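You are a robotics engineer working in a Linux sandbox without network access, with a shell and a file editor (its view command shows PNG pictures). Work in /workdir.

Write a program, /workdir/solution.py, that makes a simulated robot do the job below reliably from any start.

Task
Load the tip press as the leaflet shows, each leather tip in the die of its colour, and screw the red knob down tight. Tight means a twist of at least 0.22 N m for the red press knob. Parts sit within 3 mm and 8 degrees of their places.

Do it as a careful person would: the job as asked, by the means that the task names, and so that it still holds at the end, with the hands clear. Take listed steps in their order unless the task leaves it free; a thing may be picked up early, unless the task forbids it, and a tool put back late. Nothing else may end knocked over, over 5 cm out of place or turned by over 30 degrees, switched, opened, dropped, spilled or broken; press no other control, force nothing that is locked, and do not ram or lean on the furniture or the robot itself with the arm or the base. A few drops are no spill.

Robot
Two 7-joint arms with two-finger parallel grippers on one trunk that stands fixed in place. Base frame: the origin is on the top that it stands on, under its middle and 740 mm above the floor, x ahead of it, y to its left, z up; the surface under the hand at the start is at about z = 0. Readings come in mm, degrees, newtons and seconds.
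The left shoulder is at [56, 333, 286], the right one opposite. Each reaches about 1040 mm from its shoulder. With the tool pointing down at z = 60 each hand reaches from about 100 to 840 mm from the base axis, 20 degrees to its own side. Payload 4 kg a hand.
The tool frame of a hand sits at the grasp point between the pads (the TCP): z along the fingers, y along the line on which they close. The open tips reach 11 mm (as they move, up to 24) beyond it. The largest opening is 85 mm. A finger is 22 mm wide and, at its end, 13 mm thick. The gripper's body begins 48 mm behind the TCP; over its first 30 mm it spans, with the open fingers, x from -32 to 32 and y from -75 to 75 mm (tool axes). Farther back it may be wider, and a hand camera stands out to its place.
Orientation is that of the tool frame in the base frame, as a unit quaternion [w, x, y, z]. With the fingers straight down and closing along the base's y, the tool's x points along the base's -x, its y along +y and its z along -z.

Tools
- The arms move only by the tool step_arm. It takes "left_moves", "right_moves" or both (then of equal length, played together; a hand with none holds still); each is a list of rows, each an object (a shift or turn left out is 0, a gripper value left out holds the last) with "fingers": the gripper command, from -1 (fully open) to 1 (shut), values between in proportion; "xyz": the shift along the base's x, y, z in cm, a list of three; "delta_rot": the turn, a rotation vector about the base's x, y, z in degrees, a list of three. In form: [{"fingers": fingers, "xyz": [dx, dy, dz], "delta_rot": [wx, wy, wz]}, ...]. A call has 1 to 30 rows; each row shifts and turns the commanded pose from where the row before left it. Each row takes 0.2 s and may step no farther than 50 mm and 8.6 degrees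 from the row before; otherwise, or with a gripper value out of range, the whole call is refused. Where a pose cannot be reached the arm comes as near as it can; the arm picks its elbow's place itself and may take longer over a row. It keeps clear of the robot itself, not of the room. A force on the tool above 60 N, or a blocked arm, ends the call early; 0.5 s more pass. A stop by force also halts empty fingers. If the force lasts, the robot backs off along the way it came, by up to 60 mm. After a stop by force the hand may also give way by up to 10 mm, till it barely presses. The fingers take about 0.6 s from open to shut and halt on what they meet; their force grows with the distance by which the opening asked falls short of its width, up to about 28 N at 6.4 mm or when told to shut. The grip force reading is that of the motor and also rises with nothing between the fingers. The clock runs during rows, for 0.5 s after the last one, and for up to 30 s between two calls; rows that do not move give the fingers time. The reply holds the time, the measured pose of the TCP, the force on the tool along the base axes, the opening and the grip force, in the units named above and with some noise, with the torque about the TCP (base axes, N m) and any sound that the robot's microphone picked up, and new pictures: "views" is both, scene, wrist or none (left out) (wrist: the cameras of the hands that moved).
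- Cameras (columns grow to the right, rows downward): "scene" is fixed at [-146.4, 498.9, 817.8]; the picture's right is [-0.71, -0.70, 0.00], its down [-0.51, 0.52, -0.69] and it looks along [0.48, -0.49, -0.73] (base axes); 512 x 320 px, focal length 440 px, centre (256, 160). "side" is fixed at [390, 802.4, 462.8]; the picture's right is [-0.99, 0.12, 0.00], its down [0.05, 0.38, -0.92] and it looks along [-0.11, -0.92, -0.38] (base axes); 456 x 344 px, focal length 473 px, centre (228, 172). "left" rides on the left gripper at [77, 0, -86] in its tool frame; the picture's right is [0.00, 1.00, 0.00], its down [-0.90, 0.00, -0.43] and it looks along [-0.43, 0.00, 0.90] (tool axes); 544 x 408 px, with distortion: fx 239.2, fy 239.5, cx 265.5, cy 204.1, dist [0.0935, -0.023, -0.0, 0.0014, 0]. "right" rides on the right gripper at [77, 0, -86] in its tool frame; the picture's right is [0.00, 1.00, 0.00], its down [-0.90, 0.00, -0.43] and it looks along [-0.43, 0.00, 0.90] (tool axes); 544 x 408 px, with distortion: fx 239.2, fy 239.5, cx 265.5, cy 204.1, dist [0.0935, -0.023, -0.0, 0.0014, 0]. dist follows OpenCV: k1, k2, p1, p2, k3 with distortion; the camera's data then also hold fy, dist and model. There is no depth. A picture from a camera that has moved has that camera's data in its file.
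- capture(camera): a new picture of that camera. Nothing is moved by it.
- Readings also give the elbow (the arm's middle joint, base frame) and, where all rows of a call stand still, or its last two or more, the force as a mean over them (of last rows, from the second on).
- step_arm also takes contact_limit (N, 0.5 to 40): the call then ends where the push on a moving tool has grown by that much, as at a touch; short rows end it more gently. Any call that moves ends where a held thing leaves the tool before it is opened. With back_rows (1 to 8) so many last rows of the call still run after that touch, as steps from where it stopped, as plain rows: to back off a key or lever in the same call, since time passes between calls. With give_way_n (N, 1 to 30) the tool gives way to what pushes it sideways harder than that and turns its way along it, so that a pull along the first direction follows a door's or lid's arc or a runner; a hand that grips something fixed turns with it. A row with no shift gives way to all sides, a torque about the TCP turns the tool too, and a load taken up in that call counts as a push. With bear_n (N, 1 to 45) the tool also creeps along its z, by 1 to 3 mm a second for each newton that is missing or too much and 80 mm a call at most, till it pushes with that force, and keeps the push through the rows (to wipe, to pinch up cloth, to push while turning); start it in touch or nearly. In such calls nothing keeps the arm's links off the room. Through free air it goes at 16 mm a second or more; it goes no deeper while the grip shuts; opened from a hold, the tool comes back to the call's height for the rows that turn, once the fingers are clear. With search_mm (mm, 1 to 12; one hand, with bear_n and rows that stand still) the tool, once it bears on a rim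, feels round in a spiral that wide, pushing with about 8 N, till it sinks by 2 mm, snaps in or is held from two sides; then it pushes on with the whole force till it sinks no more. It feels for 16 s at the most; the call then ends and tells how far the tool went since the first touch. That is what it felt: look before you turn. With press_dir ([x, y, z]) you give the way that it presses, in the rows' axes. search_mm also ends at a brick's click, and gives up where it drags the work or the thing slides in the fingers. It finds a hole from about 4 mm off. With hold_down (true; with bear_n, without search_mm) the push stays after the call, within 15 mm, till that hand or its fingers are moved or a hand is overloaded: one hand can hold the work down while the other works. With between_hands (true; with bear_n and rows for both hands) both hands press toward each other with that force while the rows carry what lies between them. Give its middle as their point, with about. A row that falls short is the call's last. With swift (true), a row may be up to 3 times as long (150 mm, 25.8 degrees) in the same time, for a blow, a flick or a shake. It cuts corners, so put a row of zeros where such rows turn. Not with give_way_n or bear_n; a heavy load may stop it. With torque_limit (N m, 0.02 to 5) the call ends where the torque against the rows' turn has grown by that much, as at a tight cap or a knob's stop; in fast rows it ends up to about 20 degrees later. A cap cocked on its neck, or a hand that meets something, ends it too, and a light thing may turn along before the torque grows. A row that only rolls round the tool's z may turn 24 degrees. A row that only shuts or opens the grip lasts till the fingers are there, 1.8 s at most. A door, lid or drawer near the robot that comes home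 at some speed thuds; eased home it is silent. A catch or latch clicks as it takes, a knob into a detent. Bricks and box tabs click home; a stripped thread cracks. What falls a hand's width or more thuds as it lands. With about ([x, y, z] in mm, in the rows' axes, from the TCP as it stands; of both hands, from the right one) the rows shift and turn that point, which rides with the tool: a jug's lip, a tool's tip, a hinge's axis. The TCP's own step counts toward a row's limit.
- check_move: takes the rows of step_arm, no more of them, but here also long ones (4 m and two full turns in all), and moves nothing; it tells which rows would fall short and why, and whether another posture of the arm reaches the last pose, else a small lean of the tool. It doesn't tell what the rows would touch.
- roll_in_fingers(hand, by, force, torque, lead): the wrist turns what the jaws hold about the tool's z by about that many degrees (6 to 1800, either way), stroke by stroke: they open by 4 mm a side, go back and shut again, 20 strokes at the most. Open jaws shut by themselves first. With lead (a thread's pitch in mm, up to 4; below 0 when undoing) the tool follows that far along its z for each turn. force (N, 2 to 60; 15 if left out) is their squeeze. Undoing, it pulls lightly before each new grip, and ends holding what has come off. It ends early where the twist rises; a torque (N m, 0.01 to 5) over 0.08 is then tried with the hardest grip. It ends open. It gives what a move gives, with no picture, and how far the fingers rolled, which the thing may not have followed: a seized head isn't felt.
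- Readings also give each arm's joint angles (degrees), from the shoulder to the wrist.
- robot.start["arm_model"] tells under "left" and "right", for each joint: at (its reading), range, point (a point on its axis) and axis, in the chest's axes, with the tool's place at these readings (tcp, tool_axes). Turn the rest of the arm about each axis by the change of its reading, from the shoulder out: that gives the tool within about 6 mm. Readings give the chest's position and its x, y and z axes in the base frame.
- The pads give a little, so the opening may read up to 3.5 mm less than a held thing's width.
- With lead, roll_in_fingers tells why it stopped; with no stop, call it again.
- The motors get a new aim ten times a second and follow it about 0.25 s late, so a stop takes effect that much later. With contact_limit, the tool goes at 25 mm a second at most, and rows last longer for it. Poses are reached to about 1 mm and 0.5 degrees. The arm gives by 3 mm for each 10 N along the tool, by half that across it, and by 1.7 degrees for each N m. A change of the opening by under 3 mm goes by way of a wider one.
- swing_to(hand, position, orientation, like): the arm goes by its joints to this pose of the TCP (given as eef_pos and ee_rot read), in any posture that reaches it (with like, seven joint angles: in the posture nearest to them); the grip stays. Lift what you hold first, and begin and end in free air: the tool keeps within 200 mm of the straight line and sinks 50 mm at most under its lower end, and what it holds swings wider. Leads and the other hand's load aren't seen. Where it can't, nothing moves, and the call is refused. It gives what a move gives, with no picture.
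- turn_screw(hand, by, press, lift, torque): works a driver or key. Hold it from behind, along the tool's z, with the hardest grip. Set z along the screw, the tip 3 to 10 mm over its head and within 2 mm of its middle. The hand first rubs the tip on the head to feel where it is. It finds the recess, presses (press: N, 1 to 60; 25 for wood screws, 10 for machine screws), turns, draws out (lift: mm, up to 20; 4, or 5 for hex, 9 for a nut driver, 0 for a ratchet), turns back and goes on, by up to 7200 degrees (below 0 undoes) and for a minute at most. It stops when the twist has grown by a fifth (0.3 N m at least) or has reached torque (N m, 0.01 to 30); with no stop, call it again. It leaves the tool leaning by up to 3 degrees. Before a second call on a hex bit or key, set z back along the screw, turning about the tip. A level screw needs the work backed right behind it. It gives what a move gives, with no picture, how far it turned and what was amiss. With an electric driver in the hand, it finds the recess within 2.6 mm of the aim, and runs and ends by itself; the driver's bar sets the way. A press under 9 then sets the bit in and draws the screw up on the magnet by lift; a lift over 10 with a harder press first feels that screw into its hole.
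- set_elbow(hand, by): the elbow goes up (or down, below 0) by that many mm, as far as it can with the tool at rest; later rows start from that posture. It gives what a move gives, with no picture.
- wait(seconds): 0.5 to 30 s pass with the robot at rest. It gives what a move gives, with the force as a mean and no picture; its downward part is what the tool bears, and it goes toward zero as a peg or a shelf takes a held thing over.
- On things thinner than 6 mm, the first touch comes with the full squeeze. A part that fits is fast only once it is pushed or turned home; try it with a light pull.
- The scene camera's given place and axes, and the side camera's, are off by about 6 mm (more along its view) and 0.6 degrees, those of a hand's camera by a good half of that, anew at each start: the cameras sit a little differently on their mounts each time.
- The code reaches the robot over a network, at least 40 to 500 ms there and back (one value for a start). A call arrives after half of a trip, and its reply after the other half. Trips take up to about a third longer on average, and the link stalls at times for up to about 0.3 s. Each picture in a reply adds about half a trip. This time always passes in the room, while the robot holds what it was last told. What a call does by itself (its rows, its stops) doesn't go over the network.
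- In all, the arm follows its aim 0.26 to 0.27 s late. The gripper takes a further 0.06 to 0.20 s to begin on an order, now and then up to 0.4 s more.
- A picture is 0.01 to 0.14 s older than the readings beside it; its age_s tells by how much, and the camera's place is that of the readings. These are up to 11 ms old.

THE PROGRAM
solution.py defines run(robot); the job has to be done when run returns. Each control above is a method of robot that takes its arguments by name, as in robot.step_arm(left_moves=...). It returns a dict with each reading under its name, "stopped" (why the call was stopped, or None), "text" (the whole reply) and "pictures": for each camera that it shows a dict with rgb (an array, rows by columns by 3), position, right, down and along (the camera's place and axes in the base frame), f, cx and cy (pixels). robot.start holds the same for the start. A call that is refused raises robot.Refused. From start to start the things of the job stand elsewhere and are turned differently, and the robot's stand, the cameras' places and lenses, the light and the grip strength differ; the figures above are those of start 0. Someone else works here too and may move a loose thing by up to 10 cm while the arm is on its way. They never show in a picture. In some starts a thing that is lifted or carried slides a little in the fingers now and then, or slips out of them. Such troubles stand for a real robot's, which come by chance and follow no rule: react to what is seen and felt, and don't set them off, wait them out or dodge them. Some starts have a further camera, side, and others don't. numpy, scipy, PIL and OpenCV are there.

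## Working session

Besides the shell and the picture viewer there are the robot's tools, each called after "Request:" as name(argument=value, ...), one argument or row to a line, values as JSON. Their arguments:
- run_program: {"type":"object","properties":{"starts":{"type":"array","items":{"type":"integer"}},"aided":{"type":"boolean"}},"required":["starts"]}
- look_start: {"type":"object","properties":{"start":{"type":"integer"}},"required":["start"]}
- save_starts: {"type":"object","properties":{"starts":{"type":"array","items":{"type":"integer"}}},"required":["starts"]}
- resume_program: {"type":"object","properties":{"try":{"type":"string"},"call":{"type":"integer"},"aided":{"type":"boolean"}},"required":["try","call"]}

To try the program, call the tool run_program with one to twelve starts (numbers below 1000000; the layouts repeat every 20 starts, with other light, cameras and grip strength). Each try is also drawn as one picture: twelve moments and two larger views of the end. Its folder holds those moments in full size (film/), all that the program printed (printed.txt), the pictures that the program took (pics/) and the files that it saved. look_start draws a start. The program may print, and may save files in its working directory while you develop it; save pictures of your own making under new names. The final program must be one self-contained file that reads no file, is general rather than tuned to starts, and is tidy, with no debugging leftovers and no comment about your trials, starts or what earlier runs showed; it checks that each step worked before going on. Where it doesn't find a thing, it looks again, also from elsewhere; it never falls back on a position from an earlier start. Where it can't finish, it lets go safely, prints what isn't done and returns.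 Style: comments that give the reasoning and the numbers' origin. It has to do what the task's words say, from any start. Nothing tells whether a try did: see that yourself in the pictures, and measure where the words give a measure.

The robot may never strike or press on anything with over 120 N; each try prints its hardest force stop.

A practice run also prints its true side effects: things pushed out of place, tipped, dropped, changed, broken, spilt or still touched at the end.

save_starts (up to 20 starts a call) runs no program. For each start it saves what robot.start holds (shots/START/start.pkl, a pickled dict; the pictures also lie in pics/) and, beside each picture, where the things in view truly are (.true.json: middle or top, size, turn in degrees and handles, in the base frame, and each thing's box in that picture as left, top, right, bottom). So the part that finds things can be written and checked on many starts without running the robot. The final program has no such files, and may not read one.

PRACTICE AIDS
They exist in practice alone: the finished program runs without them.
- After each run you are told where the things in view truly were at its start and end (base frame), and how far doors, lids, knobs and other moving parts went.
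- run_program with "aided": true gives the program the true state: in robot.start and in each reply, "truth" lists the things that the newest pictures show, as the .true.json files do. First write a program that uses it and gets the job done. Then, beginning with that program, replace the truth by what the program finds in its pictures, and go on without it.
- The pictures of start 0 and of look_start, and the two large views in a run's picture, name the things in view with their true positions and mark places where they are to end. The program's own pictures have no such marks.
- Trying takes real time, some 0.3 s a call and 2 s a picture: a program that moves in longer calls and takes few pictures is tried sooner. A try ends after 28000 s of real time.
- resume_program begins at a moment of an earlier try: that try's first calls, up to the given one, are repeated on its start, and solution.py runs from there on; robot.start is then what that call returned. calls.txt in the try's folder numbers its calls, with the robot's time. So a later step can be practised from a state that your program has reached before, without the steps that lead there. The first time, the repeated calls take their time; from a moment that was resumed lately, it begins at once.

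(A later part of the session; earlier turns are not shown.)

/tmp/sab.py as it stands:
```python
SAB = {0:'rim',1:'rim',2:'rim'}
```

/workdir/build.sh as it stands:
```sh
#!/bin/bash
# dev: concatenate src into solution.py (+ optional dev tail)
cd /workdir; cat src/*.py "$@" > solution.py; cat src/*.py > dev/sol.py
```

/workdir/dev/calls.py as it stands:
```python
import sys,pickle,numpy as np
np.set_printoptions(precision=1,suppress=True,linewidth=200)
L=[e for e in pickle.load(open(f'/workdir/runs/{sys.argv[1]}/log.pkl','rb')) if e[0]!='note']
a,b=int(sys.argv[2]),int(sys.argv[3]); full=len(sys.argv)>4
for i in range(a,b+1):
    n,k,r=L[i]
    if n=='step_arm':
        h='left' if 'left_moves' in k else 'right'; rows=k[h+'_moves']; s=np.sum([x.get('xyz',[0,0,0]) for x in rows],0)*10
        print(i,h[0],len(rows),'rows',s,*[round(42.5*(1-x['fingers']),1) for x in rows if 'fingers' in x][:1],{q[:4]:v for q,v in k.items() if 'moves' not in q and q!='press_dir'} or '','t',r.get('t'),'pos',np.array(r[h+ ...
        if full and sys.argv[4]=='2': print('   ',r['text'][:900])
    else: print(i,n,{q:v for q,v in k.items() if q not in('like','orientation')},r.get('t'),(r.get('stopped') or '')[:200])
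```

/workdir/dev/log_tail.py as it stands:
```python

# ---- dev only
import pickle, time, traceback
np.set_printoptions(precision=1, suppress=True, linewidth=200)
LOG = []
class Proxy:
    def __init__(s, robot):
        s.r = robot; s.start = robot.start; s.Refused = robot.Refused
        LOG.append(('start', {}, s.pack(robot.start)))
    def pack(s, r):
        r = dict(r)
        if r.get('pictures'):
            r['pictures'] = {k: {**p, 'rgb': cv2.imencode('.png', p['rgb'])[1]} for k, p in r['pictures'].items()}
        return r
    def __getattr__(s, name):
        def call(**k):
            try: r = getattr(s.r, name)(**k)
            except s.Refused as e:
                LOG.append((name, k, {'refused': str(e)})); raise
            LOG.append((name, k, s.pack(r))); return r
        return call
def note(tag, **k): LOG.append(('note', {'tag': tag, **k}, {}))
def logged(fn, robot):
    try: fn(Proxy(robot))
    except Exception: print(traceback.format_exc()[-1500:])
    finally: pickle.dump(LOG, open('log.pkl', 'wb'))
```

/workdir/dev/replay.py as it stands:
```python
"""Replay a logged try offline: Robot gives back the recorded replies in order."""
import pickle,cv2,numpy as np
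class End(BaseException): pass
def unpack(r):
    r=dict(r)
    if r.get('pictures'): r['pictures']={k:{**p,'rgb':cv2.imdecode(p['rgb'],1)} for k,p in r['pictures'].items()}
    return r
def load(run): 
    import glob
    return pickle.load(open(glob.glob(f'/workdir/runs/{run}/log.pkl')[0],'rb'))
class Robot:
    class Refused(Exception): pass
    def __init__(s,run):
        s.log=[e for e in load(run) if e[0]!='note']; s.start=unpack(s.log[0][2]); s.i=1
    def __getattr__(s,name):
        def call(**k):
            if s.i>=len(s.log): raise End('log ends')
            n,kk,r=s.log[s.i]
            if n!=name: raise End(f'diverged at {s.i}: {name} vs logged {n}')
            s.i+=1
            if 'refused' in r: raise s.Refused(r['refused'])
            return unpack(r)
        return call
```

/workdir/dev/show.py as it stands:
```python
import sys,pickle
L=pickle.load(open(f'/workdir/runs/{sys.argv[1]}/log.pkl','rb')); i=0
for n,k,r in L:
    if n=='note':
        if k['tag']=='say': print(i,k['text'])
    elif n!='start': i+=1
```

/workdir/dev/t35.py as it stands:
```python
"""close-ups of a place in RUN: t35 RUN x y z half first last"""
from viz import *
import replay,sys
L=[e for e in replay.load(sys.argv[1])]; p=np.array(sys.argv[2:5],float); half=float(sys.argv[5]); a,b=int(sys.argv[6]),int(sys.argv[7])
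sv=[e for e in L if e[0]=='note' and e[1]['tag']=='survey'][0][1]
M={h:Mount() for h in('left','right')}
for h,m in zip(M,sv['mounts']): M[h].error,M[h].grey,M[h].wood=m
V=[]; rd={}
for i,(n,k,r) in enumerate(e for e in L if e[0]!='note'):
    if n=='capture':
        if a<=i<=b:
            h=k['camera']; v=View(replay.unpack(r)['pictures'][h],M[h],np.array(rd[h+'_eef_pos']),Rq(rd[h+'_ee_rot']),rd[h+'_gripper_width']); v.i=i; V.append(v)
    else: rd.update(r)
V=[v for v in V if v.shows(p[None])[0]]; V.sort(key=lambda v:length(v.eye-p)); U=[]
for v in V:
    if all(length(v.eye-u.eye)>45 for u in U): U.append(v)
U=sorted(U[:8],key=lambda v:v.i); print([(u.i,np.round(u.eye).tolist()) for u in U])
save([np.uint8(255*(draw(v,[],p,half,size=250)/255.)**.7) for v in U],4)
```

Request:
run_program(
  starts=[161,162,164,166,167,168,169,170,171,172,173,174],
)

```text
start 161: the program ran to its end; ended at 1062 s after 480 calls; force stops 0; side effects: none; picture: runs/030_start161/film.png
truly, at the start (base frame, mm): tip press base middle [260.0, -54.0, 52.0], turned 57.0 degrees; blue leather tip middle [135.0, 166.0, 4.0], turned -154.0 degrees; brass plunger middle [397.0, -2.0, 23.0], turned 118.0 degrees; brown leather tip middle [315.0, 59.0, 13.0], turned 14.0 degrees; brass plunger middle [432.0, -147.0, 14.0], turned 178.0 degrees; black leather tip middle [431.0, -71.0, 4.0], turned -135.0 degrees; brass plunger middle [410.0, 209.0, 14.0], turned -124.0 degrees; pressure plate middle [421.0, -306.0, 10.0], turned 42.0 degrees; red press knob middle [237.0, -256.0, 20.0], turned -143.0 degrees; tip press leaflet middle [568.0, 43.0, 133.0], turned -88.0 degrees; tip press board middle [318.0, -60.0, 5.0], turned -90.0 degrees
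truly, at the end (base frame, mm): tip press base middle [260.0, -54.0, 52.0], turned 57.0 degrees; brass plunger middle [237.0, -39.0, 47.0], turned 100.0 degrees; brown leather tip middle [236.0, -39.0, 29.0], turned -132.0 degrees; brass plunger middle [285.0, -42.0, 47.0], turned 148.0 degrees; black leather tip middle [285.0, -42.0, 29.0], turned 73.0 degrees; brass plunger middle [258.0, -83.0, 47.0], turned 83.0 degrees; pressure plate middle [259.0, -55.0, 71.0], turned 70.0 degrees; red press knob middle [260.0, -54.0, 91.0], turned -119.0 degrees
Done: the press is loaded and its knob is tight.

start 162: the program ran to its end; ended at 1121 s after 527 calls; force stops 0; side effects: none; picture: runs/030_start162/film.png
truly, at the start (base frame, mm): tip press base middle [278.0, -63.0, 52.0], turned 97.0 degrees; blue leather tip middle [296.0, -258.0, 13.0], turned -164.0 degrees; brass plunger middle [473.0, -159.0, 9.0], turned 14.0 degrees; brown leather tip middle [256.0, 174.0, 4.0], turned -111.0 degrees; brass plunger middle [384.0, 159.0, 14.0], turned -138.0 degrees; black leather tip middle [312.0, 202.0, 4.0], turned -101.0 degrees; brass plunger middle [320.0, 163.0, 14.0], turned -137.0 degrees; pressure plate middle [221.0, -280.0, 17.0], turned 98.0 degrees; red press knob middle [136.0, 2.0, 11.0], turned -166.0 degrees; tip press leaflet middle [596.0, -123.0, 133.0], turned -97.0 degrees; tip press board middle [313.0, -70.0, 5.0], turned -93.0 degrees
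truly, at the end (base frame, mm): tip press base middle [277.0, -63.0, 52.0], turned 97.0 degrees; blue leather tip middle [294.0, -85.0, 29.0], turned 83.0 degrees; brass plunger middle [287.0, -37.0, 47.0], turned -27.0 degrees; brass plunger middle [249.0, -67.0, 47.0], turned 64.0 degrees; brass plunger middle [294.0, -86.0, 47.0], turned -100.0 degrees; pressure plate middle [276.0, -63.0, 71.0], turned 128.0 degrees; red press knob middle [277.0, -63.0, 91.0], turned 149.0 degrees; cue butt leaflet middle [599.0, 853.0, 513.0], turned -90.0 degrees
Done: the press is loaded and its knob is tight.

start 164: the program ran to its end; ended at 1256 s after 548 calls; force stops 0; side effects: none; picture: runs/030_start164/film.png
truly, at the start (base frame, mm): tip press base middle [297.0, -86.0, 52.0], turned 103.0 degrees; blue leather tip middle [255.0, 148.0, 4.0], turned -129.0 degrees; brass plunger middle [390.0, -37.0, 23.0], turned -12.0 degrees; brown leather tip middle [132.0, 35.0, 4.0], turned 89.0 degrees; brass plunger middle [188.0, 84.0, 14.0], turned 139.0 degrees; black leather tip middle [184.0, -21.0, 4.0], turned -169.0 degrees; brass plunger middle [433.0, 154.0, 14.0], turned -98.0 degrees; pressure plate middle [330.0, -232.0, 19.0], turned 71.0 degrees; red press knob middle [154.0, -108.0, 11.0], turned 140.0 degrees; tip press leaflet middle [587.0, -157.0, 133.0], turned -77.0 degrees; tip press board middle [318.0, -60.0, 5.0], turned -90.0 degrees
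truly, at the end (base frame, mm): tip press base middle [297.0, -86.0, 52.0], turned 103.0 degrees; brass plunger middle [316.0, -106.0, 47.0], turned 121.0 degrees; brown leather tip middle [270.0, -92.0, 29.0], turned 100.0 degrees; brass plunger middle [269.0, -93.0, 47.0], turned 114.0 degrees; black leather tip middle [305.0, -60.0, 29.0], turned -51.0 degrees; brass plunger middle [305.0, -60.0, 47.0], turned 20.0 degrees; pressure plate middle [296.0, -87.0, 71.0], turned 73.0 degrees; red press knob middle [297.0, -86.0, 91.0], turned 153.0 degrees; cue butt leaflet middle [598.0, 853.0, 513.0], turned -90.0 degrees
Setback: the black tip cannot be seated as it is held.
Done: the press is loaded and its knob is tight.

start 166: the program ran to its end; ended at 1298 s after 550 calls; force stops 0; side effects: none; picture: runs/030_start166/film.png
truly, at the start (base frame, mm): tip press base middle [263.0, 40.0, 52.0], turned -90.0 degrees; blue leather tip middle [346.0, 89.0, 13.0], turned 12.0 degrees; brass plunger middle [259.0, 303.0, 14.0], turned -149.0 degrees; brown leather tip middle [314.0, 250.0, 7.0], turned 3.0 degrees; brass plunger middle [105.0, 249.0, 9.0], turned -158.0 degrees; black leather tip middle [123.0, -26.0, 4.0], turned 41.0 degrees; brass plunger middle [76.0, 155.0, 14.0], turned 91.0 degrees; pressure plate middle [174.0, -204.0, 10.0], turned 86.0 degrees; red press knob middle [234.0, 156.0, 20.0], turned -151.0 degrees; tip press leaflet middle [488.0, 29.0, 133.0], turned -88.0 degrees; tip press board middle [268.0, 40.0, 5.0], turned -90.0 degrees
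truly, at the end (base frame, mm): tip press base middle [263.0, 40.0, 52.0], turned -90.0 degrees; blue leather tip middle [249.0, 65.0, 29.0], turned -6.0 degrees; brass plunger middle [249.0, 65.0, 47.0], turned 166.0 degrees; brass plunger middle [249.0, 15.0, 47.0], turned 175.0 degrees; black leather tip middle [250.0, 16.0, 29.0], turned -84.0 degrees; brass plunger middle [291.0, 40.0, 47.0], turned 31.0 degrees; pressure plate middle [264.0, 40.0, 71.0], turned 136.0 degrees; red press knob middle [263.0, 40.0, 91.0], turned 163.0 degrees; cue butt leaflet middle [549.0, 953.0, 513.0], turned -90.0 degrees
Done: the press is loaded and its knob is tight.

start 167: the program ran to its end; ended at 1303 s after 506 calls; force stops 0; side effects: none; picture: runs/030_start167/film.png
truly, at the start (base frame, mm): tip press base middle [184.0, 67.0, 52.0], turned -125.0 degrees; blue leather tip middle [294.0, 137.0, 13.0], turned -32.0 degrees; brass plunger middle [278.0, 330.0, 14.0], turned 26.0 degrees; brown leather tip middle [249.0, 370.0, 4.0], turned -16.0 degrees; brass plunger middle [7.0, 101.0, 14.0], turned -154.0 degrees; black leather tip middle [299.0, 66.0, 13.0], turned 118.0 degrees; brass plunger middle [156.0, 194.0, 23.0], turned 13.0 degrees; pressure plate middle [279.0, -101.0, 19.0], turned -43.0 degrees; red press knob middle [129.0, -130.0, 11.0], turned -42.0 degrees; tip press leaflet middle [487.0, 39.0, 133.0], turned -92.0 degrees; tip press board middle [218.0, 90.0, 5.0], turned -90.0 degrees
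truly, at the end (base frame, mm): tip press base middle [184.0, 65.0, 52.0], turned -125.0 degrees; blue leather tip middle [186.0, 93.0, 29.0], turned 112.0 degrees; brass plunger middle [186.0, 93.0, 47.0], turned 50.0 degrees; brown leather tip middle [207.0, 50.0, 29.0], turned -51.0 degrees; brass plunger middle [159.0, 54.0, 47.0], turned -53.0 degrees; black leather tip middle [158.0, 54.0, 29.0], turned 22.0 degrees; brass plunger middle [207.0, 49.0, 47.0], turned -112.0 degrees; pressure plate middle [183.0, 65.0, 71.0], turned 1.0 degrees; red press knob middle [184.0, 65.0, 91.0], turned -90.0 degrees
Done: the press is loaded and its knob is tight.

start 168: the program ran to its end; ended at 1146 s after 498 calls; force stops 0; side effects: none; picture: runs/030_start168/film.png
truly, at the start (base frame, mm): tip press base middle [219.0, -39.0, 52.0], turned -43.0 degrees; blue leather tip middle [126.0, -239.0, 4.0], turned -31.0 degrees; brass plunger middle [395.0, 119.0, 14.0], turned 102.0 degrees; brown leather tip middle [79.0, -86.0, 4.0], turned -19.0 degrees; brass plunger middle [394.0, -7.0, 14.0], turned 72.0 degrees; brass plunger middle [200.0, 180.0, 14.0], turned -126.0 degrees; pressure plate middle [318.0, -336.0, 10.0], turned 81.0 degrees; red press knob middle [183.0, -312.0, 11.0], turned 128.0 degrees; tip press leaflet middle [530.0, -88.0, 133.0], turned -88.0 degrees; tip press board middle [268.0, -60.0, 5.0], turned -90.0 degrees
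truly, at the end (base frame, mm): tip press base middle [219.0, -39.0, 52.0], turned -43.0 degrees; blue leather tip middle [192.0, -33.0, 29.0], turned 105.0 degrees; brass plunger middle [192.0, -33.0, 47.0], turned 88.0 degrees; brown leather tip middle [238.0, -19.0, 29.0], turned -51.0 degrees; brass plunger middle [227.0, -66.0, 47.0], turned 179.0 degrees; brass plunger middle [238.0, -19.0, 47.0], turned -110.0 degrees; pressure plate middle [218.0, -39.0, 71.0], turned -155.0 degrees; red press knob middle [219.0, -39.0, 91.0], turned 148.0 degrees; cue butt leaflet middle [549.0, 853.0, 513.0], turned -90.0 degrees
Done: the press is loaded and its knob is tight.

start 169: the program ran to its end; ended at 1132 s after 487 calls; force stops 0; side effects: none; picture: runs/030_start169/film.png
truly, at the start (base frame, mm): tip press base middle [311.0, -41.0, 52.0], turned -90.0 degrees; blue leather tip middle [276.0, 67.0, 13.0], turned 38.0 degrees; brass plunger middle [407.0, 155.0, 23.0], turned -19.0 degrees; brown leather tip middle [334.0, 215.0, 4.0], turned -116.0 degrees; brass plunger middle [443.0, 108.0, 14.0], turned 59.0 degrees; black leather tip middle [394.0, -125.0, 13.0], turned 177.0 degrees; brass plunger middle [436.0, -66.0, 14.0], turned -109.0 degrees; pressure plate middle [320.0, -191.0, 19.0], turned -170.0 degrees; red press knob middle [133.0, 20.0, 11.0], turned -3.0 degrees; tip press leaflet middle [590.0, 28.0, 133.0], turned -94.0 degrees; tip press board middle [316.0, -41.0, 5.0], turned -90.0 degrees
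truly, at the end (base frame, mm): tip press base middle [310.0, -42.0, 52.0], turned -91.0 degrees; brass plunger middle [338.0, -42.0, 47.0], turned 38.0 degrees; brown leather tip middle [338.0, -42.0, 29.0], turned -55.0 degrees; brass plunger middle [297.0, -18.0, 47.0], turned 13.0 degrees; brass plunger middle [297.0, -66.0, 47.0], turned -49.0 degrees; pressure plate middle [311.0, -42.0, 71.0], turned -140.0 degrees; red press knob middle [310.0, -42.0, 91.0], turned -19.0 degrees
Done: the press is loaded and its knob is tight.

start 170: the program ran to its end; ended at 1549 s after 671 calls; force stops 0; side effects: none; picture: runs/030_start170/film.png
truly, at the start (base frame, mm): tip press base middle [264.0, -97.0, 50.0], turned 0.0 degrees; blue leather tip middle [273.0, 95.0, 13.0], turned 143.0 degrees; brass plunger middle [301.0, 178.0, 14.0], turned -91.0 degrees; brown leather tip middle [437.0, -87.0, 4.0], turned -73.0 degrees; brass plunger middle [163.0, -111.0, 14.0], turned 101.0 degrees; black leather tip middle [249.0, 214.0, 4.0], turned -20.0 degrees; brass plunger middle [200.0, 82.0, 9.0], turned -124.0 degrees; pressure plate middle [339.0, -283.0, 16.0], turned 83.0 degrees; red press knob middle [426.0, -177.0, 14.0], turned 89.0 degrees; tip press leaflet middle [585.0, 32.0, 133.0], turned -97.0 degrees; tip press board middle [318.0, -60.0, 5.0], turned -90.0 degrees
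truly, at the end (base frame, mm): tip press base middle [262.0, -97.0, 50.0], turned 0.0 degrees; brass plunger middle [262.0, -69.0, 46.0], turned 44.0 degrees; brass plunger middle [286.0, -111.0, 46.0], turned -94.0 degrees; black leather tip middle [287.0, -111.0, 28.0], turned 104.0 degrees; brass plunger middle [238.0, -111.0, 45.0], turned -140.0 degrees; pressure plate middle [262.0, -97.0, 70.0], turned -180.0 degrees; red press knob middle [261.0, -97.0, 90.0], turned 135.0 degrees
Setback: the brown tip has left the fingers.
Setback: the left hand did not get to [ 237. -111.  109.]: stopped in row 22 (left hand): the held thing left the tool; the commanded pose is now the measured one.
Done: the press is loaded and its knob is tight.

start 171: the program ran to its end; ended at 1298 s after 555 calls; force stops 0; side effects: none; picture: runs/030_start171/film.png
truly, at the start (base frame, mm): tip press base middle [294.0, 89.0, 52.0], turned 18.0 degrees; blue leather tip middle [169.0, 257.0, 4.0], turned 119.0 degrees; brass plunger middle [77.0, 100.0, 14.0], turned -47.0 degrees; brown leather tip middle [433.0, 161.0, 4.0], turned 81.0 degrees; brass plunger middle [159.0, -31.0, 14.0], turned -18.0 degrees; black leather tip middle [329.0, 200.0, 13.0], turned -16.0 degrees; brass plunger middle [452.0, 35.0, 14.0], turned -31.0 degrees; pressure plate middle [271.0, -130.0, 19.0], turned 75.0 degrees; red press knob middle [153.0, 138.0, 11.0], turned 66.0 degrees; tip press leaflet middle [569.0, 76.0, 133.0], turned -96.0 degrees; tip press board middle [318.0, 40.0, 5.0], turned -90.0 degrees
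truly, at the end (base frame, mm): tip press base middle [295.0, 89.0, 52.0], turned 18.0 degrees; blue leather tip middle [276.0, 68.0, 29.0], turned 121.0 degrees; brass plunger middle [286.0, 115.0, 47.0], turned -45.0 degrees; brown leather tip middle [286.0, 116.0, 29.0], turned 156.0 degrees; brass plunger middle [275.0, 68.0, 47.0], turned -90.0 degrees; black leather tip middle [322.0, 83.0, 29.0], turned 44.0 degrees; brass plunger middle [322.0, 82.0, 47.0], turned -46.0 degrees; pressure plate middle [295.0, 89.0, 71.0], turned 122.0 degrees; red press knob middle [295.0, 89.0, 91.0], turned 4.0 degrees
Done: the press is loaded and its knob is tight.

start 172: the program ran to its end; ended at 1311 s after 555 calls; force stops 0; side effects: none; picture: runs/030_start172/film.png
truly, at the start (base frame, mm): tip press base middle [223.0, -27.0, 49.0], turned -149.0 degrees; blue leather tip middle [413.0, 198.0, 4.0], turned 23.0 degrees; brass plunger middle [397.0, 17.0, 23.0], turned 167.0 degrees; brown leather tip middle [155.0, -173.0, 4.0], turned 148.0 degrees; brass plunger middle [385.0, 111.0, 23.0], turned -51.0 degrees; black leather tip middle [260.0, 248.0, 4.0], turned -72.0 degrees; brass plunger middle [415.0, -36.0, 23.0], turned 2.0 degrees; pressure plate middle [394.0, -211.0, 19.0], turned 180.0 degrees; red press knob middle [305.0, 101.0, 20.0], turned -92.0 degrees; tip press leaflet middle [573.0, 70.0, 133.0], turned -95.0 degrees; tip press board middle [329.0, -19.0, 5.0], turned -90.0 degrees
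truly, at the end (base frame, mm): tip press base middle [222.0, -27.0, 49.0], turned -150.0 degrees; blue leather tip middle [237.0, -3.0, 28.0], turned -21.0 degrees; brass plunger middle [236.0, -51.0, 45.0], turned 152.0 degrees; brown leather tip middle [238.0, -52.0, 27.0], turned 161.0 degrees; brass plunger middle [194.0, -27.0, 42.0], turned -54.0 degrees; black leather tip middle [196.0, -27.0, 24.0], turned -119.0 degrees; brass plunger middle [236.0, -3.0, 45.0], turned -71.0 degrees; pressure plate middle [220.0, -27.0, 68.0], turned -146.0 degrees; red press knob middle [219.0, -28.0, 88.0], turned -85.0 degrees
Setback: the left hand did not get to [231. -51. 121.]: stopped in row 8 (left hand): the held thing left the tool; the commanded pose is now the measured one.
Done: the press is loaded and its knob is tight.

start 173: the program ran to its end; ended at 1253 s after 501 calls; force stops 0; side effects: none; picture: runs/030_start173/film.png
truly, at the start (base frame, mm): tip press base middle [364.0, 1.0, 52.0], turned 170.0 degrees; blue leather tip middle [336.0, 235.0, 4.0], turned 86.0 degrees; brass plunger middle [146.0, 51.0, 14.0], turned 13.0 degrees; brown leather tip middle [162.0, 209.0, 4.0], turned 81.0 degrees; brass plunger middle [251.0, 270.0, 14.0], turned 131.0 degrees; black leather tip middle [213.0, 75.0, 4.0], turned 155.0 degrees; brass plunger middle [263.0, -71.0, 23.0], turned 148.0 degrees; pressure plate middle [140.0, -78.0, 10.0], turned -123.0 degrees; red press knob middle [115.0, -186.0, 11.0], turned 149.0 degrees; tip press leaflet middle [599.0, 50.0, 133.0], turned -91.0 degrees; tip press board middle [335.0, -16.0, 5.0], turned -86.0 degrees
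truly, at the end (base frame, mm): tip press base middle [364.0, 1.0, 52.0], turned 170.0 degrees; blue leather tip middle [391.0, 10.0, 29.0], turned 176.0 degrees; brass plunger middle [359.0, -27.0, 47.0], turned 108.0 degrees; brown leather tip middle [359.0, -27.0, 29.0], turned 98.0 degrees; brass plunger middle [342.0, 18.0, 47.0], turned -44.0 degrees; black leather tip middle [343.0, 19.0, 29.0], turned 113.0 degrees; brass plunger middle [391.0, 10.0, 47.0], turned -86.0 degrees; pressure plate middle [363.0, 1.0, 71.0], turned -71.0 degrees; red press knob middle [364.0, 1.0, 91.0], turned 103.0 degrees
Done: the press is loaded and its knob is tight.

start 174: the program ran to its end; ended at 1476 s after 615 calls; force stops 0; side effects: none; picture: runs/030_start174/film.png
truly, at the start (base frame, mm): tip press base middle [300.0, -27.0, 52.0], turned 118.0 degrees; blue leather tip middle [142.0, 51.0, 4.0], turned -98.0 degrees; brass plunger middle [91.0, 113.0, 14.0], turned -26.0 degrees; brown leather tip middle [129.0, -69.0, 4.0], turned 58.0 degrees; brass plunger middle [200.0, 229.0, 14.0], turned 7.0 degrees; black leather tip middle [86.0, -45.0, 4.0], turned 37.0 degrees; brass plunger middle [260.0, 193.0, 9.0], turned 168.0 degrees; pressure plate middle [325.0, -213.0, 19.0], turned 28.0 degrees; red press knob middle [223.0, -201.0, 20.0], turned 80.0 degrees; tip press leaflet middle [500.0, -16.0, 133.0], turned -89.0 degrees; tip press board middle [279.0, -31.0, 5.0], turned -91.0 degrees
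truly, at the end (base frame, mm): tip press base middle [300.0, -26.0, 52.0], turned 118.0 degrees; blue leather tip middle [324.0, -41.0, 29.0], turned 68.0 degrees; brass plunger middle [276.0, -40.0, 47.0], turned -17.0 degrees; brown leather tip middle [275.0, -40.0, 29.0], turned 108.0 degrees; brass plunger middle [324.0, -41.0, 47.0], turned 176.0 degrees; black leather tip middle [301.0, 1.0, 29.0], turned 160.0 degrees; brass plunger middle [301.0, 2.0, 47.0], turned -163.0 degrees; pressure plate middle [299.0, -27.0, 71.0], turned 40.0 degrees; red press knob middle [300.0, -26.0, 91.0], turned 86.0 degrees
Setback: the brown tip is no longer where it was.
Setback: the right hand did not get to [90. 10. 75.]: no way there is free.
Setback: the fingers shut to 0.0 mm, not on a brown tip.
Done: the press is loaded and its knob is tight.
```

View /workdir/runs/030_start170/film.png

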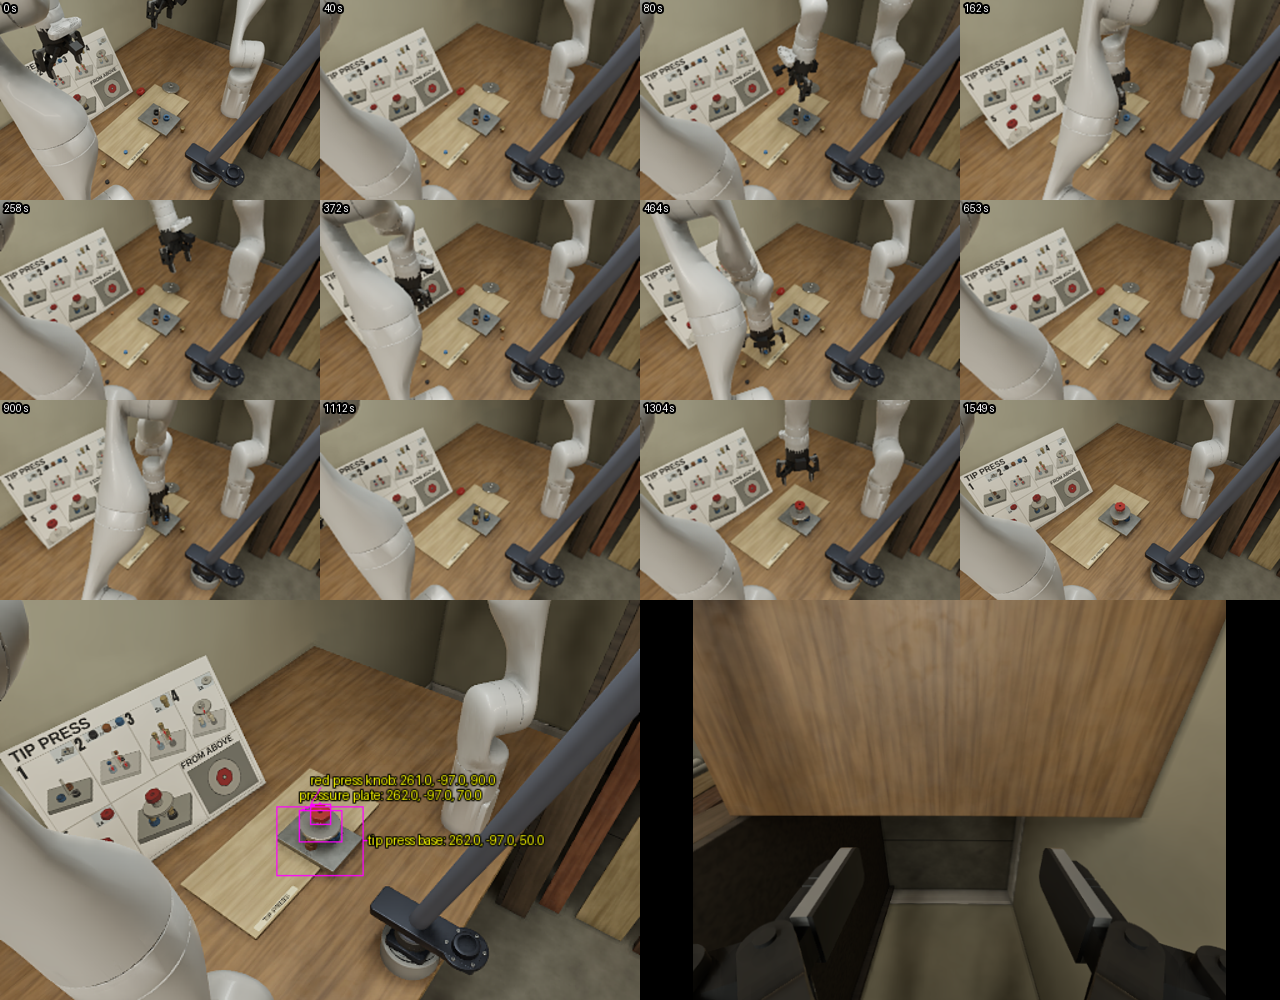

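```bash
cd /workdir && cp solution.py /workdir/dev/good_030.py && rm -rf /workdir/dev/src_030 && cp -r src dev/src_030 && echo "SAB = {3:'top',5:'top',6:'top',7:'top'}" > /tmp/sab.py && ./build.sh dev/log_tail.py dev/trace_tail.py /tmp/sab.py dev/sab_tail.py && tail -3 solution.py
```

```text
def run(robot):
    try: _run2(robot)
    except SystemExit: print('recovered from all')
```

Request:
run_program(
  starts=[181,183,189,193],
  aided=true,
)

```text
start 181: the program ran to its end; ended at 2389 s after 1065 calls; force stops 0; side effects: none; picture: runs/031_start181/film.png
truly, at the start (base frame, mm): tip press base middle [260.0, -54.0, 52.0], turned 57.0 degrees; blue leather tip middle [135.0, 166.0, 4.0], turned -154.0 degrees; brass plunger middle [397.0, -2.0, 23.0], turned 118.0 degrees; brown leather tip middle [315.0, 59.0, 13.0], turned 14.0 degrees; brass plunger middle [432.0, -146.0, 14.0], turned 178.0 degrees; black leather tip middle [431.0, -71.0, 4.0], turned -135.0 degrees; brass plunger middle [410.0, 209.0, 14.0], turned -124.0 degrees; pressure plate middle [421.0, -305.0, 10.0], turned 42.0 degrees; red press knob middle [237.0, -256.0, 20.0], turned -143.0 degrees; tip press leaflet middle [568.0, 43.0, 133.0], turned -88.0 degrees; tip press board middle [318.0, -60.0, 5.0], turned -90.0 degrees
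truly, at the end (base frame, mm): tip press base middle [260.0, -54.0, 52.0], turned 57.0 degrees; brass plunger middle [232.0, -65.0, 34.0], turned -162.0 degrees; brown leather tip middle [236.0, -39.0, 29.0], turned -155.0 degrees; brass plunger middle [258.0, -82.0, 47.0], turned -95.0 degrees; black leather tip middle [285.0, -41.0, 29.0], turned 87.0 degrees; brass plunger middle [237.0, -39.0, 47.0], turned 53.0 degrees; pressure plate middle [421.0, -305.0, 10.0], turned 42.0 degrees; red press knob middle [237.0, -256.0, 20.0], turned -143.0 degrees; cue butt leaflet middle [598.0, 853.0, 513.0], turned -90.0 degrees
Setback: the left hand did not get to [244. -13. 188.]: stopped in row 12 (left hand): the held thing left the tool; the commanded pose is now the measured one.
Setback: the plunger is not in its seat.
Setback: the plunger is not in its seat.
Setback: the plunger is not in its seat.
set aside plunger [330.   90.1  26.3] lean 45.0 tilt 0
Setback: the left hand did not get to [258. -83. 123.]: stopped in row 14 (left hand): the held thing left the tool; the commanded pose is now the measured one.
Setback: the plunger is not in its seat.
Setback: the plunger is not in its seat.
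Setback: the right hand did not get to [258. -83. 122.]: stopped in row 1 (right hand): the held thing left the tool; the commanded pose is now the measured one.
set aside plunger [ 330.5 -208.7   22.7] lean 45.0 tilt 0
SABOTAGE plunger top over plunger [-26.   28.5 100.9]
Setback: sabotage.
Setback: the plunger is not in its seat.
Setback: the fingers shut to 0.0 mm, not on a plunger.
Setback: no hand can grip the plunger at [233. -67.  32.].
Setback: no hand can grip the plunger at [233. -67.  32.].
Setback: the fingers shut to 0.0 mm, not on a plunger.
Setback: no plunger can be found that a hand could take.
Setback: no hand can grip the plunger at [232. -66.  33.].
Setback: no hand can grip the plunger at [231. -66.  33.].
Setback: no plunger can be found that a hand could take.
Not done: plunger, plate, knob still to be put in, and the knob is not tight.

start 183: the program ran to its end; ended at 3784 s after 1471 calls; force stops 0; side effects: none; picture: runs/031_start183/film.png
truly, at the start (base frame, mm): tip press base middle [263.0, -10.0, 52.0], turned -90.0 degrees; blue leather tip middle [300.0, 224.0, 4.0], turned 133.0 degrees; brass plunger middle [351.0, -69.0, 23.0], turned 119.0 degrees; brown leather tip middle [204.0, -245.0, 4.0], turned 125.0 degrees; brass plunger middle [127.0, 70.0, 14.0], turned 174.0 degrees; black leather tip middle [300.0, 99.0, 13.0], turned 47.0 degrees; brass plunger middle [397.0, 194.0, 14.0], turned 175.0 degrees; pressure plate middle [103.0, -61.0, 10.0], turned -3.0 degrees; red press knob middle [180.0, 123.0, 20.0], turned 55.0 degrees; tip press leaflet middle [520.0, -58.0, 133.0], turned -82.0 degrees; tip press board middle [268.0, -10.0, 5.0], turned -90.0 degrees
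truly, at the end (base frame, mm): tip press base middle [263.0, -10.0, 52.0], turned -90.0 degrees; blue leather tip middle [249.0, 14.0, 29.0], turned 128.0 degrees; brass plunger middle [249.0, 14.0, 47.0], turned 105.0 degrees; brown leather tip middle [291.0, -11.0, 29.0], turned -110.0 degrees; brass plunger middle [249.0, -35.0, 47.0], turned -69.0 degrees; black leather tip middle [249.0, -35.0, 29.0], turned 29.0 degrees; brass plunger middle [291.0, -10.0, 47.0], turned -49.0 degrees; pressure plate middle [263.0, -10.0, 71.0], turned -37.0 degrees; red press knob middle [287.0, 10.0, 80.0], turned 55.0 degrees
SABOTAGE plunger top over plunger [ 31.5  12.2 100.1]
Setback: sabotage.
Setback: the plunger is not in its seat.
Setback: the plunger is not in its seat.
Setback: the plunger is not in its seat.
SABOTAGE plunger top over plunger [-34.2   5.3 100.2]
Setback: sabotage.
Setback: the plunger is not in its seat.
SABOTAGE plate top over plate [ 9.6 26.8 99.6]
Setback: sabotage.
Setback: the plunger is not in its seat.
Setback: the plate is not in its seat.
set aside plunger [330.7 239.5   8.1] lean -45.0 tilt 90
set aside plunger [389.6 269.5  15.9] lean 45.0 tilt 0
SABOTAGE knob top over knob [-21.6  24.1 100.2]
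Setback: sabotage.
Setback: the knob is not in its seat.
Setback: no knob can be found that a hand could take.
Setback: no knob can be found that a hand could take.
Setback: no knob can be found that a hand could take.
Not done: knob still to be put in, and the knob is not tight.

start 189: the program ran to its end; ended at 3111 s after 1710 calls; force stops 0; side effects: none; picture: runs/031_start189/film.png
truly, at the start (base frame, mm): tip press base middle [311.0, -41.0, 52.0], turned -90.0 degrees; blue leather tip middle [276.0, 67.0, 13.0], turned 38.0 degrees; brass plunger middle [407.0, 155.0, 23.0], turned -19.0 degrees; brown leather tip middle [334.0, 215.0, 4.0], turned -116.0 degrees; brass plunger middle [443.0, 108.0, 14.0], turned 59.0 degrees; black leather tip middle [394.0, -125.0, 13.0], turned 177.0 degrees; brass plunger middle [436.0, -66.0, 14.0], turned -109.0 degrees; pressure plate middle [320.0, -191.0, 19.0], turned -170.0 degrees; red press knob middle [133.0, 20.0, 11.0], turned -3.0 degrees; tip press leaflet middle [590.0, 28.0, 133.0], turned -94.0 degrees; tip press board middle [316.0, -41.0, 5.0], turned -90.0 degrees
truly, at the end (base frame, mm): tip press base middle [311.0, -42.0, 52.0], turned -90.0 degrees; brass plunger middle [359.0, -300.0, 14.0], turned 94.0 degrees; brown leather tip middle [339.0, -41.0, 29.0], turned -119.0 degrees; brass plunger middle [392.0, 268.0, 14.0], turned -17.0 degrees; black leather tip middle [297.0, -66.0, 29.0], turned 13.0 degrees; brass plunger middle [339.0, -42.0, 47.0], turned 141.0 degrees; pressure plate middle [297.0, -132.0, 30.0], turned -55.0 degrees; red press knob middle [133.0, 20.0, 11.0], turned -3.0 degrees; cue butt leaflet middle [598.0, 903.0,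 513.0], turned -90.0 degrees
Setback: the blue tip has left the fingers.
clear_mouth brown tip False
clear_mouth blue tip False
clear_mouth black tip False
Setback: the blue tip has fallen into its seat.
SABOTAGE plunger top over plunger [ 35.1 -22.9 100.3]
Setback: sabotage.
Setback: the plunger is not in its seat.
Setback: the plunger is not in its seat.
set aside plunger [ 390.1 -299.6   14.6] lean 45.0 tilt 0
Setback: the right hand did not get to [336. -50. 188.]: stopped in row 11 (right hand): the held thing left the tool; the commanded pose is now the measured one.
SABOTAGE plate top over plate [ 28.3  -2.  102.5]
Setback: sabotage.
Setback: the plunger is not in its seat.
Setback: the plunger is not in its seat.
Setback: the plate is not in its seat.
Setback: the plunger does not go in.
set aside plunger [ 359.1 -300.    13.9] lean 0 tilt 0
Setback: the fingers shut to 0.0 mm, not on a plunger.
set aside plunger [151.3 -89.9  13.3] lean -45.0 tilt 0
Setback: the plunger does not go in.
set aside plunger [330.3 210.2  14.1] lean 0 tilt 1
Setback: the plunger does not go in.
set aside plunger [330.3 210.1  14. ] lean 0 tilt 0
Setback: the plunger does not go in.
set aside plunger [329.9 210.1  14. ] lean 0 tilt 1
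Setback: the left hand was stopped: stopped in row 6 (left hand): the held thing left the tool; the commanded pose is now the measured one.
Setback: the right hand was stopped: stopped in row 6 (right hand): the held thing left the tool; the commanded pose is now the measured one.
Setback: the plunger does not go in.
set aside plunger [390.1 269.7  13.9] lean 0 tilt 0
Setback: the plunger does not go in.
set aside plunger [390.8 269.9  14.3] lean 0 tilt 0
Setback: the plunger does not go in.
set aside plunger [389.9 270.7  13.9] lean 0 tilt 0
Setback: the plunger does not go in.
set aside plunger [389.5 270.   14.1] lean 0 tilt 0
Setback: the right hand was stopped: stopped in row 6 (right hand): the held thing left the tool; the commanded pose is now the measured one.
set aside plunger [391. 269.  14.] lean 0.0 tilt 0
Not done: plunger, plunger, plate, knob still to be put in, and the knob is not tight.

start 193: the program ran to its end; ended at 2339 s after 963 calls; force stops 0; side effects: none; picture: runs/031_start193/film.png
truly, at the start (base frame, mm): tip press base middle [364.0, 1.0, 52.0], turned 170.0 degrees; blue leather tip middle [336.0, 235.0, 4.0], turned 86.0 degrees; brass plunger middle [146.0, 51.0, 14.0], turned 13.0 degrees; brown leather tip middle [162.0, 209.0, 4.0], turned 81.0 degrees; brass plunger middle [251.0, 270.0, 14.0], turned 131.0 degrees; black leather tip middle [213.0, 75.0, 4.0], turned 155.0 degrees; brass plunger middle [263.0, -71.0, 23.0], turned 148.0 degrees; pressure plate middle [140.0, -78.0, 10.0], turned -123.0 degrees; red press knob middle [115.0, -186.0, 11.0], turned 149.0 degrees; tip press leaflet middle [599.0, 50.0, 133.0], turned -91.0 degrees; tip press board middle [335.0, -16.0, 5.0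], turned -86.0 degrees
truly, at the end (base frame, mm): tip press base middle [365.0, 0.0, 52.0], turned 169.0 degrees; blue leather tip middle [392.0, 9.0, 29.0], turned 148.0 degrees; brass plunger middle [359.0, -28.0, 47.0], turned -74.0 degrees; brown leather tip middle [360.0, -28.0, 29.0], turned 160.0 degrees; brass plunger middle [391.0, 9.0, 47.0], turned -179.0 degrees; black leather tip middle [343.0, 18.0, 29.0], turned 114.0 degrees; brass plunger middle [344.0, 17.0, 47.0], turned 129.0 degrees; pressure plate middle [365.0, -1.0, 71.0], turned -88.0 degrees; red press knob middle [365.0, 0.0, 91.0], turned 148.0 degrees
SABOTAGE plunger top over plunger [ 18.8 -24.4 101.3]
Setback: sabotage.
Setback: the plunger is not in its seat.
Setback: the plunger is not in its seat.
Setback: the plunger is not in its seat.
set aside plunger [360.5 239.7  13.4] lean -45.0 tilt 0
SABOTAGE plunger top over plunger [15.1  9.3 98.7]
Setback: sabotage.
Setback: the plunger is not in its seat.
SABOTAGE plate top over plate [ 27.    1.8 100.5]
Setback: sabotage.
Setback: the plunger is not in its seat.
Setback: the plate is not in its seat.
set aside plunger [360.  240.   13.7] lean -45.0 tilt 120
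set aside plunger [361.4 239.3  15.8] lean 45.0 tilt 0
SABOTAGE knob top over knob [  2.  -41.6 100.9]
Setback: sabotage.
Setback: the knob is not in its seat.
set aside knob [359.5 240.3  19.7] lean 45.0 tilt 90
set aside knob [359.9 240.   12.1] lean 45.0 tilt 15
Done: the press is loaded and its knob is tight.
```

```bash
cd /workdir; ls -la runs/031_*/log.pkl; python3 dev/show.py 031_start189 | cut -c1-130 | grep -v "base shift\|held shift" | sed -n 1,95p
```

```text
-rw-r--r-- 1 agent agent 61863289 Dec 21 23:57 runs/031_start181/log.pkl
-rw-r--r-- 1 agent agent 82712554 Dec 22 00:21 runs/031_start183/log.pkl
-rw-r--r-- 1 agent agent 54224295 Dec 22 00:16 runs/031_start189/log.pkl
-rw-r--r-- 1 agent agent 47667295 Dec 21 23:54 runs/031_start193/log.pkl
71 survey base [310.6 -41.   50.8] 0.69 ['plate', 'knob', 'blue tip', 'plunger', 'black tip', 'plunger', 'plunger', 'brown tip']
78 located brown tip [334.3 215.8   4. ] tilt 0 0.84
91 picked left held [ 0.5  0.  27.2] lam 0 w 13.8 sup 0.91
103   feel (tool xy) [7.9 0.1 1.7] F [-0.8 -0.9  4. ] 
109   feel (tool xy) [ 0.4 -0.3 -1.2] F [-0.4 -1.   4.1] 
115 seated brown tip True t 230.8
121 located blue tip [276.5  67.9  12.4] tilt 0 0.86
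131 picked left held [ 0.1  0.  27.3] lam 0 w 13.9 sup 0.91
139 !! Setback: the blue tip has left the fingers.
209 clear_mouth brown tip False
233 clear_mouth blue tip False
257 clear_mouth black tip False
261 seated blue tip True t 525.5
261 !! Setback: the blue tip has fallen into its seat.
268 located black tip [ 394.1 -124.8   12.6] tilt 0 0.77
278 picked right held [-0.3  0.  27.3] lam 0 w 14.1 sup 0.75
292   feel (tool xy) [8.2 0.8 2.1] F [0.9 0.5 4.5] 
299   feel (tool xy) [0.6 0.  0.2] F [0.8 0.8 4. ] 
306   feel (tool xy) [ 0.4  1.  -0.7] F [1.  0.1 4.4] 
315 seated black tip True t 628.8
321 located plunger [407.4 155.7  23.4] tilt 0 0.72
333 picked left held [-0.2  0.  40. ] lam 0 w 18.8 sup 0.54
337 SABOTAGE plunger top over plunger [ 35.1 -22.9 100.3]
339 !! Setback: sabotage.
347 seated plunger False t 678.8
347 !! Setback: the plunger is not in its seat.
356 seated plunger True t 694.2
370 seated plunger False t 724.6
370 !! Setback: the plunger is not in its seat.
386 located plunger [ 287.6 -148.    17.6] tilt 82 0.7
396 picked right held [-9.1  0.  34.1] lam 45 w 18.8 sup 0.7
405 set aside plunger [ 390.1 -299.6   14.6] lean 45.0 tilt 0
412 located plunger [436.1 -65.2  13.9] tilt 0 0.65
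422 picked right held [ 0.3  0.  40.6] lam 0 w 18.7 sup 0.62
434   feel (tool xy) [7.8 0.7 2.4] F [-0.4  0.4  3.6] 
441   feel (tool xy) [ 0.9 -0.1 -3.7] F [-0.5  0.3  2.9] 
452 seated plunger True t 884.4
459 located plunger [443.1 107.6  13.8] tilt 0 0.64
469 picked right held [ 0.1  0.  39.9] lam 0 w 18.7 sup 0.56
471 !! Setback: the right hand did not get to [336. -50. 188.]: stopped in row 11 (right hand): the held thing left the tool; the 
490 located plunger [437.1  96.6  14. ] tilt 0 0.72
500 picked left held [ 0.2  0.  40.4] lam 0 w 18.8 sup 0.59
512   feel (tool xy) [9.  0.  2.5] F [-0.3  0.6  3.5] 
519   feel (tool xy) [ 0.3 -0.7 -3.9] F [-0.5  0.7  3.2] 
529 seated plunger True t 1040.5
542 located plate [ 320.1 -191.7   19. ] tilt 0 0.6
555 picked right held [ 0.1  0.  35.8] lam 0 w 25.8 sup 0.59
559 SABOTAGE plate top over plate [ 28.3  -2.  102.5]
561 !! Setback: sabotage.
574 seated plunger True t 1136.3
582 seated plunger False t 1154.3
582 !! Setback: the plunger is not in its seat.
589 seated plunger False t 1168.3
589 !! Setback: the plunger is not in its seat.
597 seated plate False t 1186.1
597 !! Setback: the plate is not in its seat.
613 located plunger [ 390.4 -299.9   13.9] tilt 0 0.68
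624 picked right held [ 0.1  0.  46.3] lam 0 w 18.7 sup 0.84
635   feel (tool xy) [ 7.5 -3.8  2. ] F [-0.4 -0.6  3.1] 
642   feel (tool xy) [-0.8 -0.1  1.8] F [-0.3  0.2  3.2] 
649   feel (tool xy) [ 1.9 -0.6  1.8] F [-0.4 -0.3  3.4] 
655   feel (tool xy) [0.5 2.4 1.8] F [-0.8 -0.1  3.7] 
663   feel (tool xy) [-0.4 -2.   2.1] F [-0.5 -0.3  3.1] 
671   feel (tool xy) [-3.3  1.1  2.1] F [-0.4 -0.4  3.1] 
679   feel (tool xy) [2.8 2.1 2.2] F [-1.1 -1.   3.3] 
686   feel (tool xy) [ 2.9 -2.9  2. ] F [-0.9 -0.5  3.3] 
692   feel (tool xy) [-2.7 -1.6  2.2] F [-0.6 -0.5  3.7] 
698   feel (tool xy) [ 4.9 -0.8  2.2] F [-0.9 -0.2  3.1] 
706   feel (tool xy) [-1.6  4.6  2.1] F [-0.5 -0.1  3.3] 
707 !! Setback: the plunger does not go in.
716 set aside plunger [ 359.1 -300.    13.9] lean 0 tilt 0
723 located plunger [299.4 -14.8  40.3] tilt 5 0.57
739 !! Setback: the fingers shut to 0.0 mm, not on a plunger.
754 located plunger [172.8 -26.2   8.9] tilt 82 0.65
770 picked right held [12.1  0.  36.6] lam 45 w 19.0 sup 0.86
777 set aside plunger [151.3 -89.9  13.3] lean -45.0 tilt 0
785 located plunger [150.7 -91.2  13.9] tilt 0 0.63
801 picked left held [-1.1  0.  40.5] lam 0 w 18.9 sup 0.69
814   feel (tool xy) [6.  4.2 2.2] F [0.6 0.3 3.3] 
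820   feel (tool xy) [ 0.2 -0.2  1.7] F [0.5 0.2 3. ] 
828   feel (tool xy) [1.4 1.3 1.7] F [1.  0.5 3.6] 
836   feel (tool xy) [ 2.1 -0.4  1.6] F [0.3 0.2 3.4] 
843   feel (tool xy) [3.3 0.4 2. ] F [0.7 0.5 3.4] 
849   feel (tool xy) [-1.   1.3  1.8] F [0.3 0.1 2.8] 
857   feel (tool xy) [ 0.7 -2.2  1.8] F [0.5 0.9 3.8] 
865   feel (tool xy) [-1.7 -0.4  1.9] F [0.2 0.3 3.1] 
873   feel (tool xy) [1.9 2.6 2.2] F [0.7 0.2 3.5] 
879   feel (tool xy) [ 3.2 -1.9  2.2] F [0.9 0.6 3.1] 
887   feel (tool xy) [-1.1  3.4  2.1] F [0.7 0.3 3. ] 
888 !! Setback: the plunger does not go in.
897 set aside plunger [330.3 210.2  14.1] lean 0 tilt 1
904 located plunger [330.6 210.3  14. ] tilt 0 0.7
915 picked left held [-0.3  0.  40.6] lam 0 w 18.8 sup 0.59
927   feel (tool xy) [-7.2 -4.3  2.3] F [-0.8 -0.5  3.7] 
934   feel (tool xy) [0.5 0.2 1.9] F [-0.1  0.2  3.4] 
```

```bash
cd /workdir/dev && python3 t35.py 031_start189 297 -17 32 28 140 360 && cp ../pics/a.png ../pics/b.png && python3 t35.py 031_start189 297 -17 32 28 600 1000; python3 calls.py 031_start189 131 140 | cut -c1-220
```

```text
[(149, [197.0, -43.0, 226.0]), (152, [236.0, 91.0, 159.0]), (201, [270.0, -77.0, 195.0]), (214, [298.0, 60.0, 195.0]), (226, [231.0, 23.0, 195.0]), (237, [295.0, 10.0, 194.0]), (315, [297.0, -63.0, 231.0]), (347, [397.0, -144.0, 193.0])]
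[(603, [451.0, -123.0, 200.0]), (629, [298.0, 60.0, 183.0]), (731, [327.0, -94.0, 203.0]), (745, [379.0, 108.0, 207.0]), (751, [226.0, -121.0, 209.0]), (781, [202.0, -4.0, 209.0]), (807, [230.0, 26.0, 182.0]), (920, [363.0, -56.0, 182.0])]
131 l 6 rows [ 0.2 -0.  45.5]  t 268.5 pos [275.6  66.8  81.7] F [0.  0.1 0. ] w 13.9 J [ 47  26  -4 124   4  30 -70] 
132 check_move {'left_moves': [{'xyz': [0.0, 0.0, 0.0], 'delta_rot': [0.0, 0.0, 0.0]}, {'xyz': [0.0, 0.0, 0.0], 'delta_rot': [0.0, 0.0, 0.0]}, {'xyz': [0.20868344511318354, -0.5262603063628042, 0.14575168463138652], 'del
133 l 21 rows [ 21.2 -82.5  27.5]  t 273.6 pos [296.6 -15.2 109.3] F [ 0.4  0.3 -0.2] w 13.9 J [  71   30   21  109  -15   43 -146] 
134 capture {'camera': 'left'} None 
135 l 9 rows [  0.1  -0.7 -31.1] {'cont': 4.0} t 276.3 pos [297.1 -15.1  77.1] F [-0.2  0.2 -0.1] w 13.9 J [  69   34   19  111  -17   38 -143] 
136 capture {'camera': 'left'} None 
137 l 3 rows [-4.7  6.4  1.1] {'cont': 4.0} t 277.9 pos [292.6  -9.4  78.9] F [ 0.7 -0.2  0.1] w 0.2 J [  69   33   19  112  -17   38 -144] 
138 l 5 rows [-0.1  0.7 -5.7] {'cont': 3.0} t 278.8 pos [292.6  -9.5  78.3] F [ 0.2 -0.4  0.7] w 0.2 J [  69   33   19  112  -17   38 -143] the held thing left the tool; 
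139 l 22 rows [ -0.1   0.7 -20.1] {'cont': 3.0} t 281.8 pos [292.3  -9.7  69.2] F [ 0.7 -0.5  0.8] w 0.2 J [  69   34   19  112  -18   36 -143]  the force on the tool changed
140 l 5 rows [ 0.  0. 30.] {'cont': 15} t 283.9 pos [292.1 -10.   99.7] F [ 0.  -1.3 -0.4] w 0.2 J [  70   31   21  111  -16   41 -145] 
```

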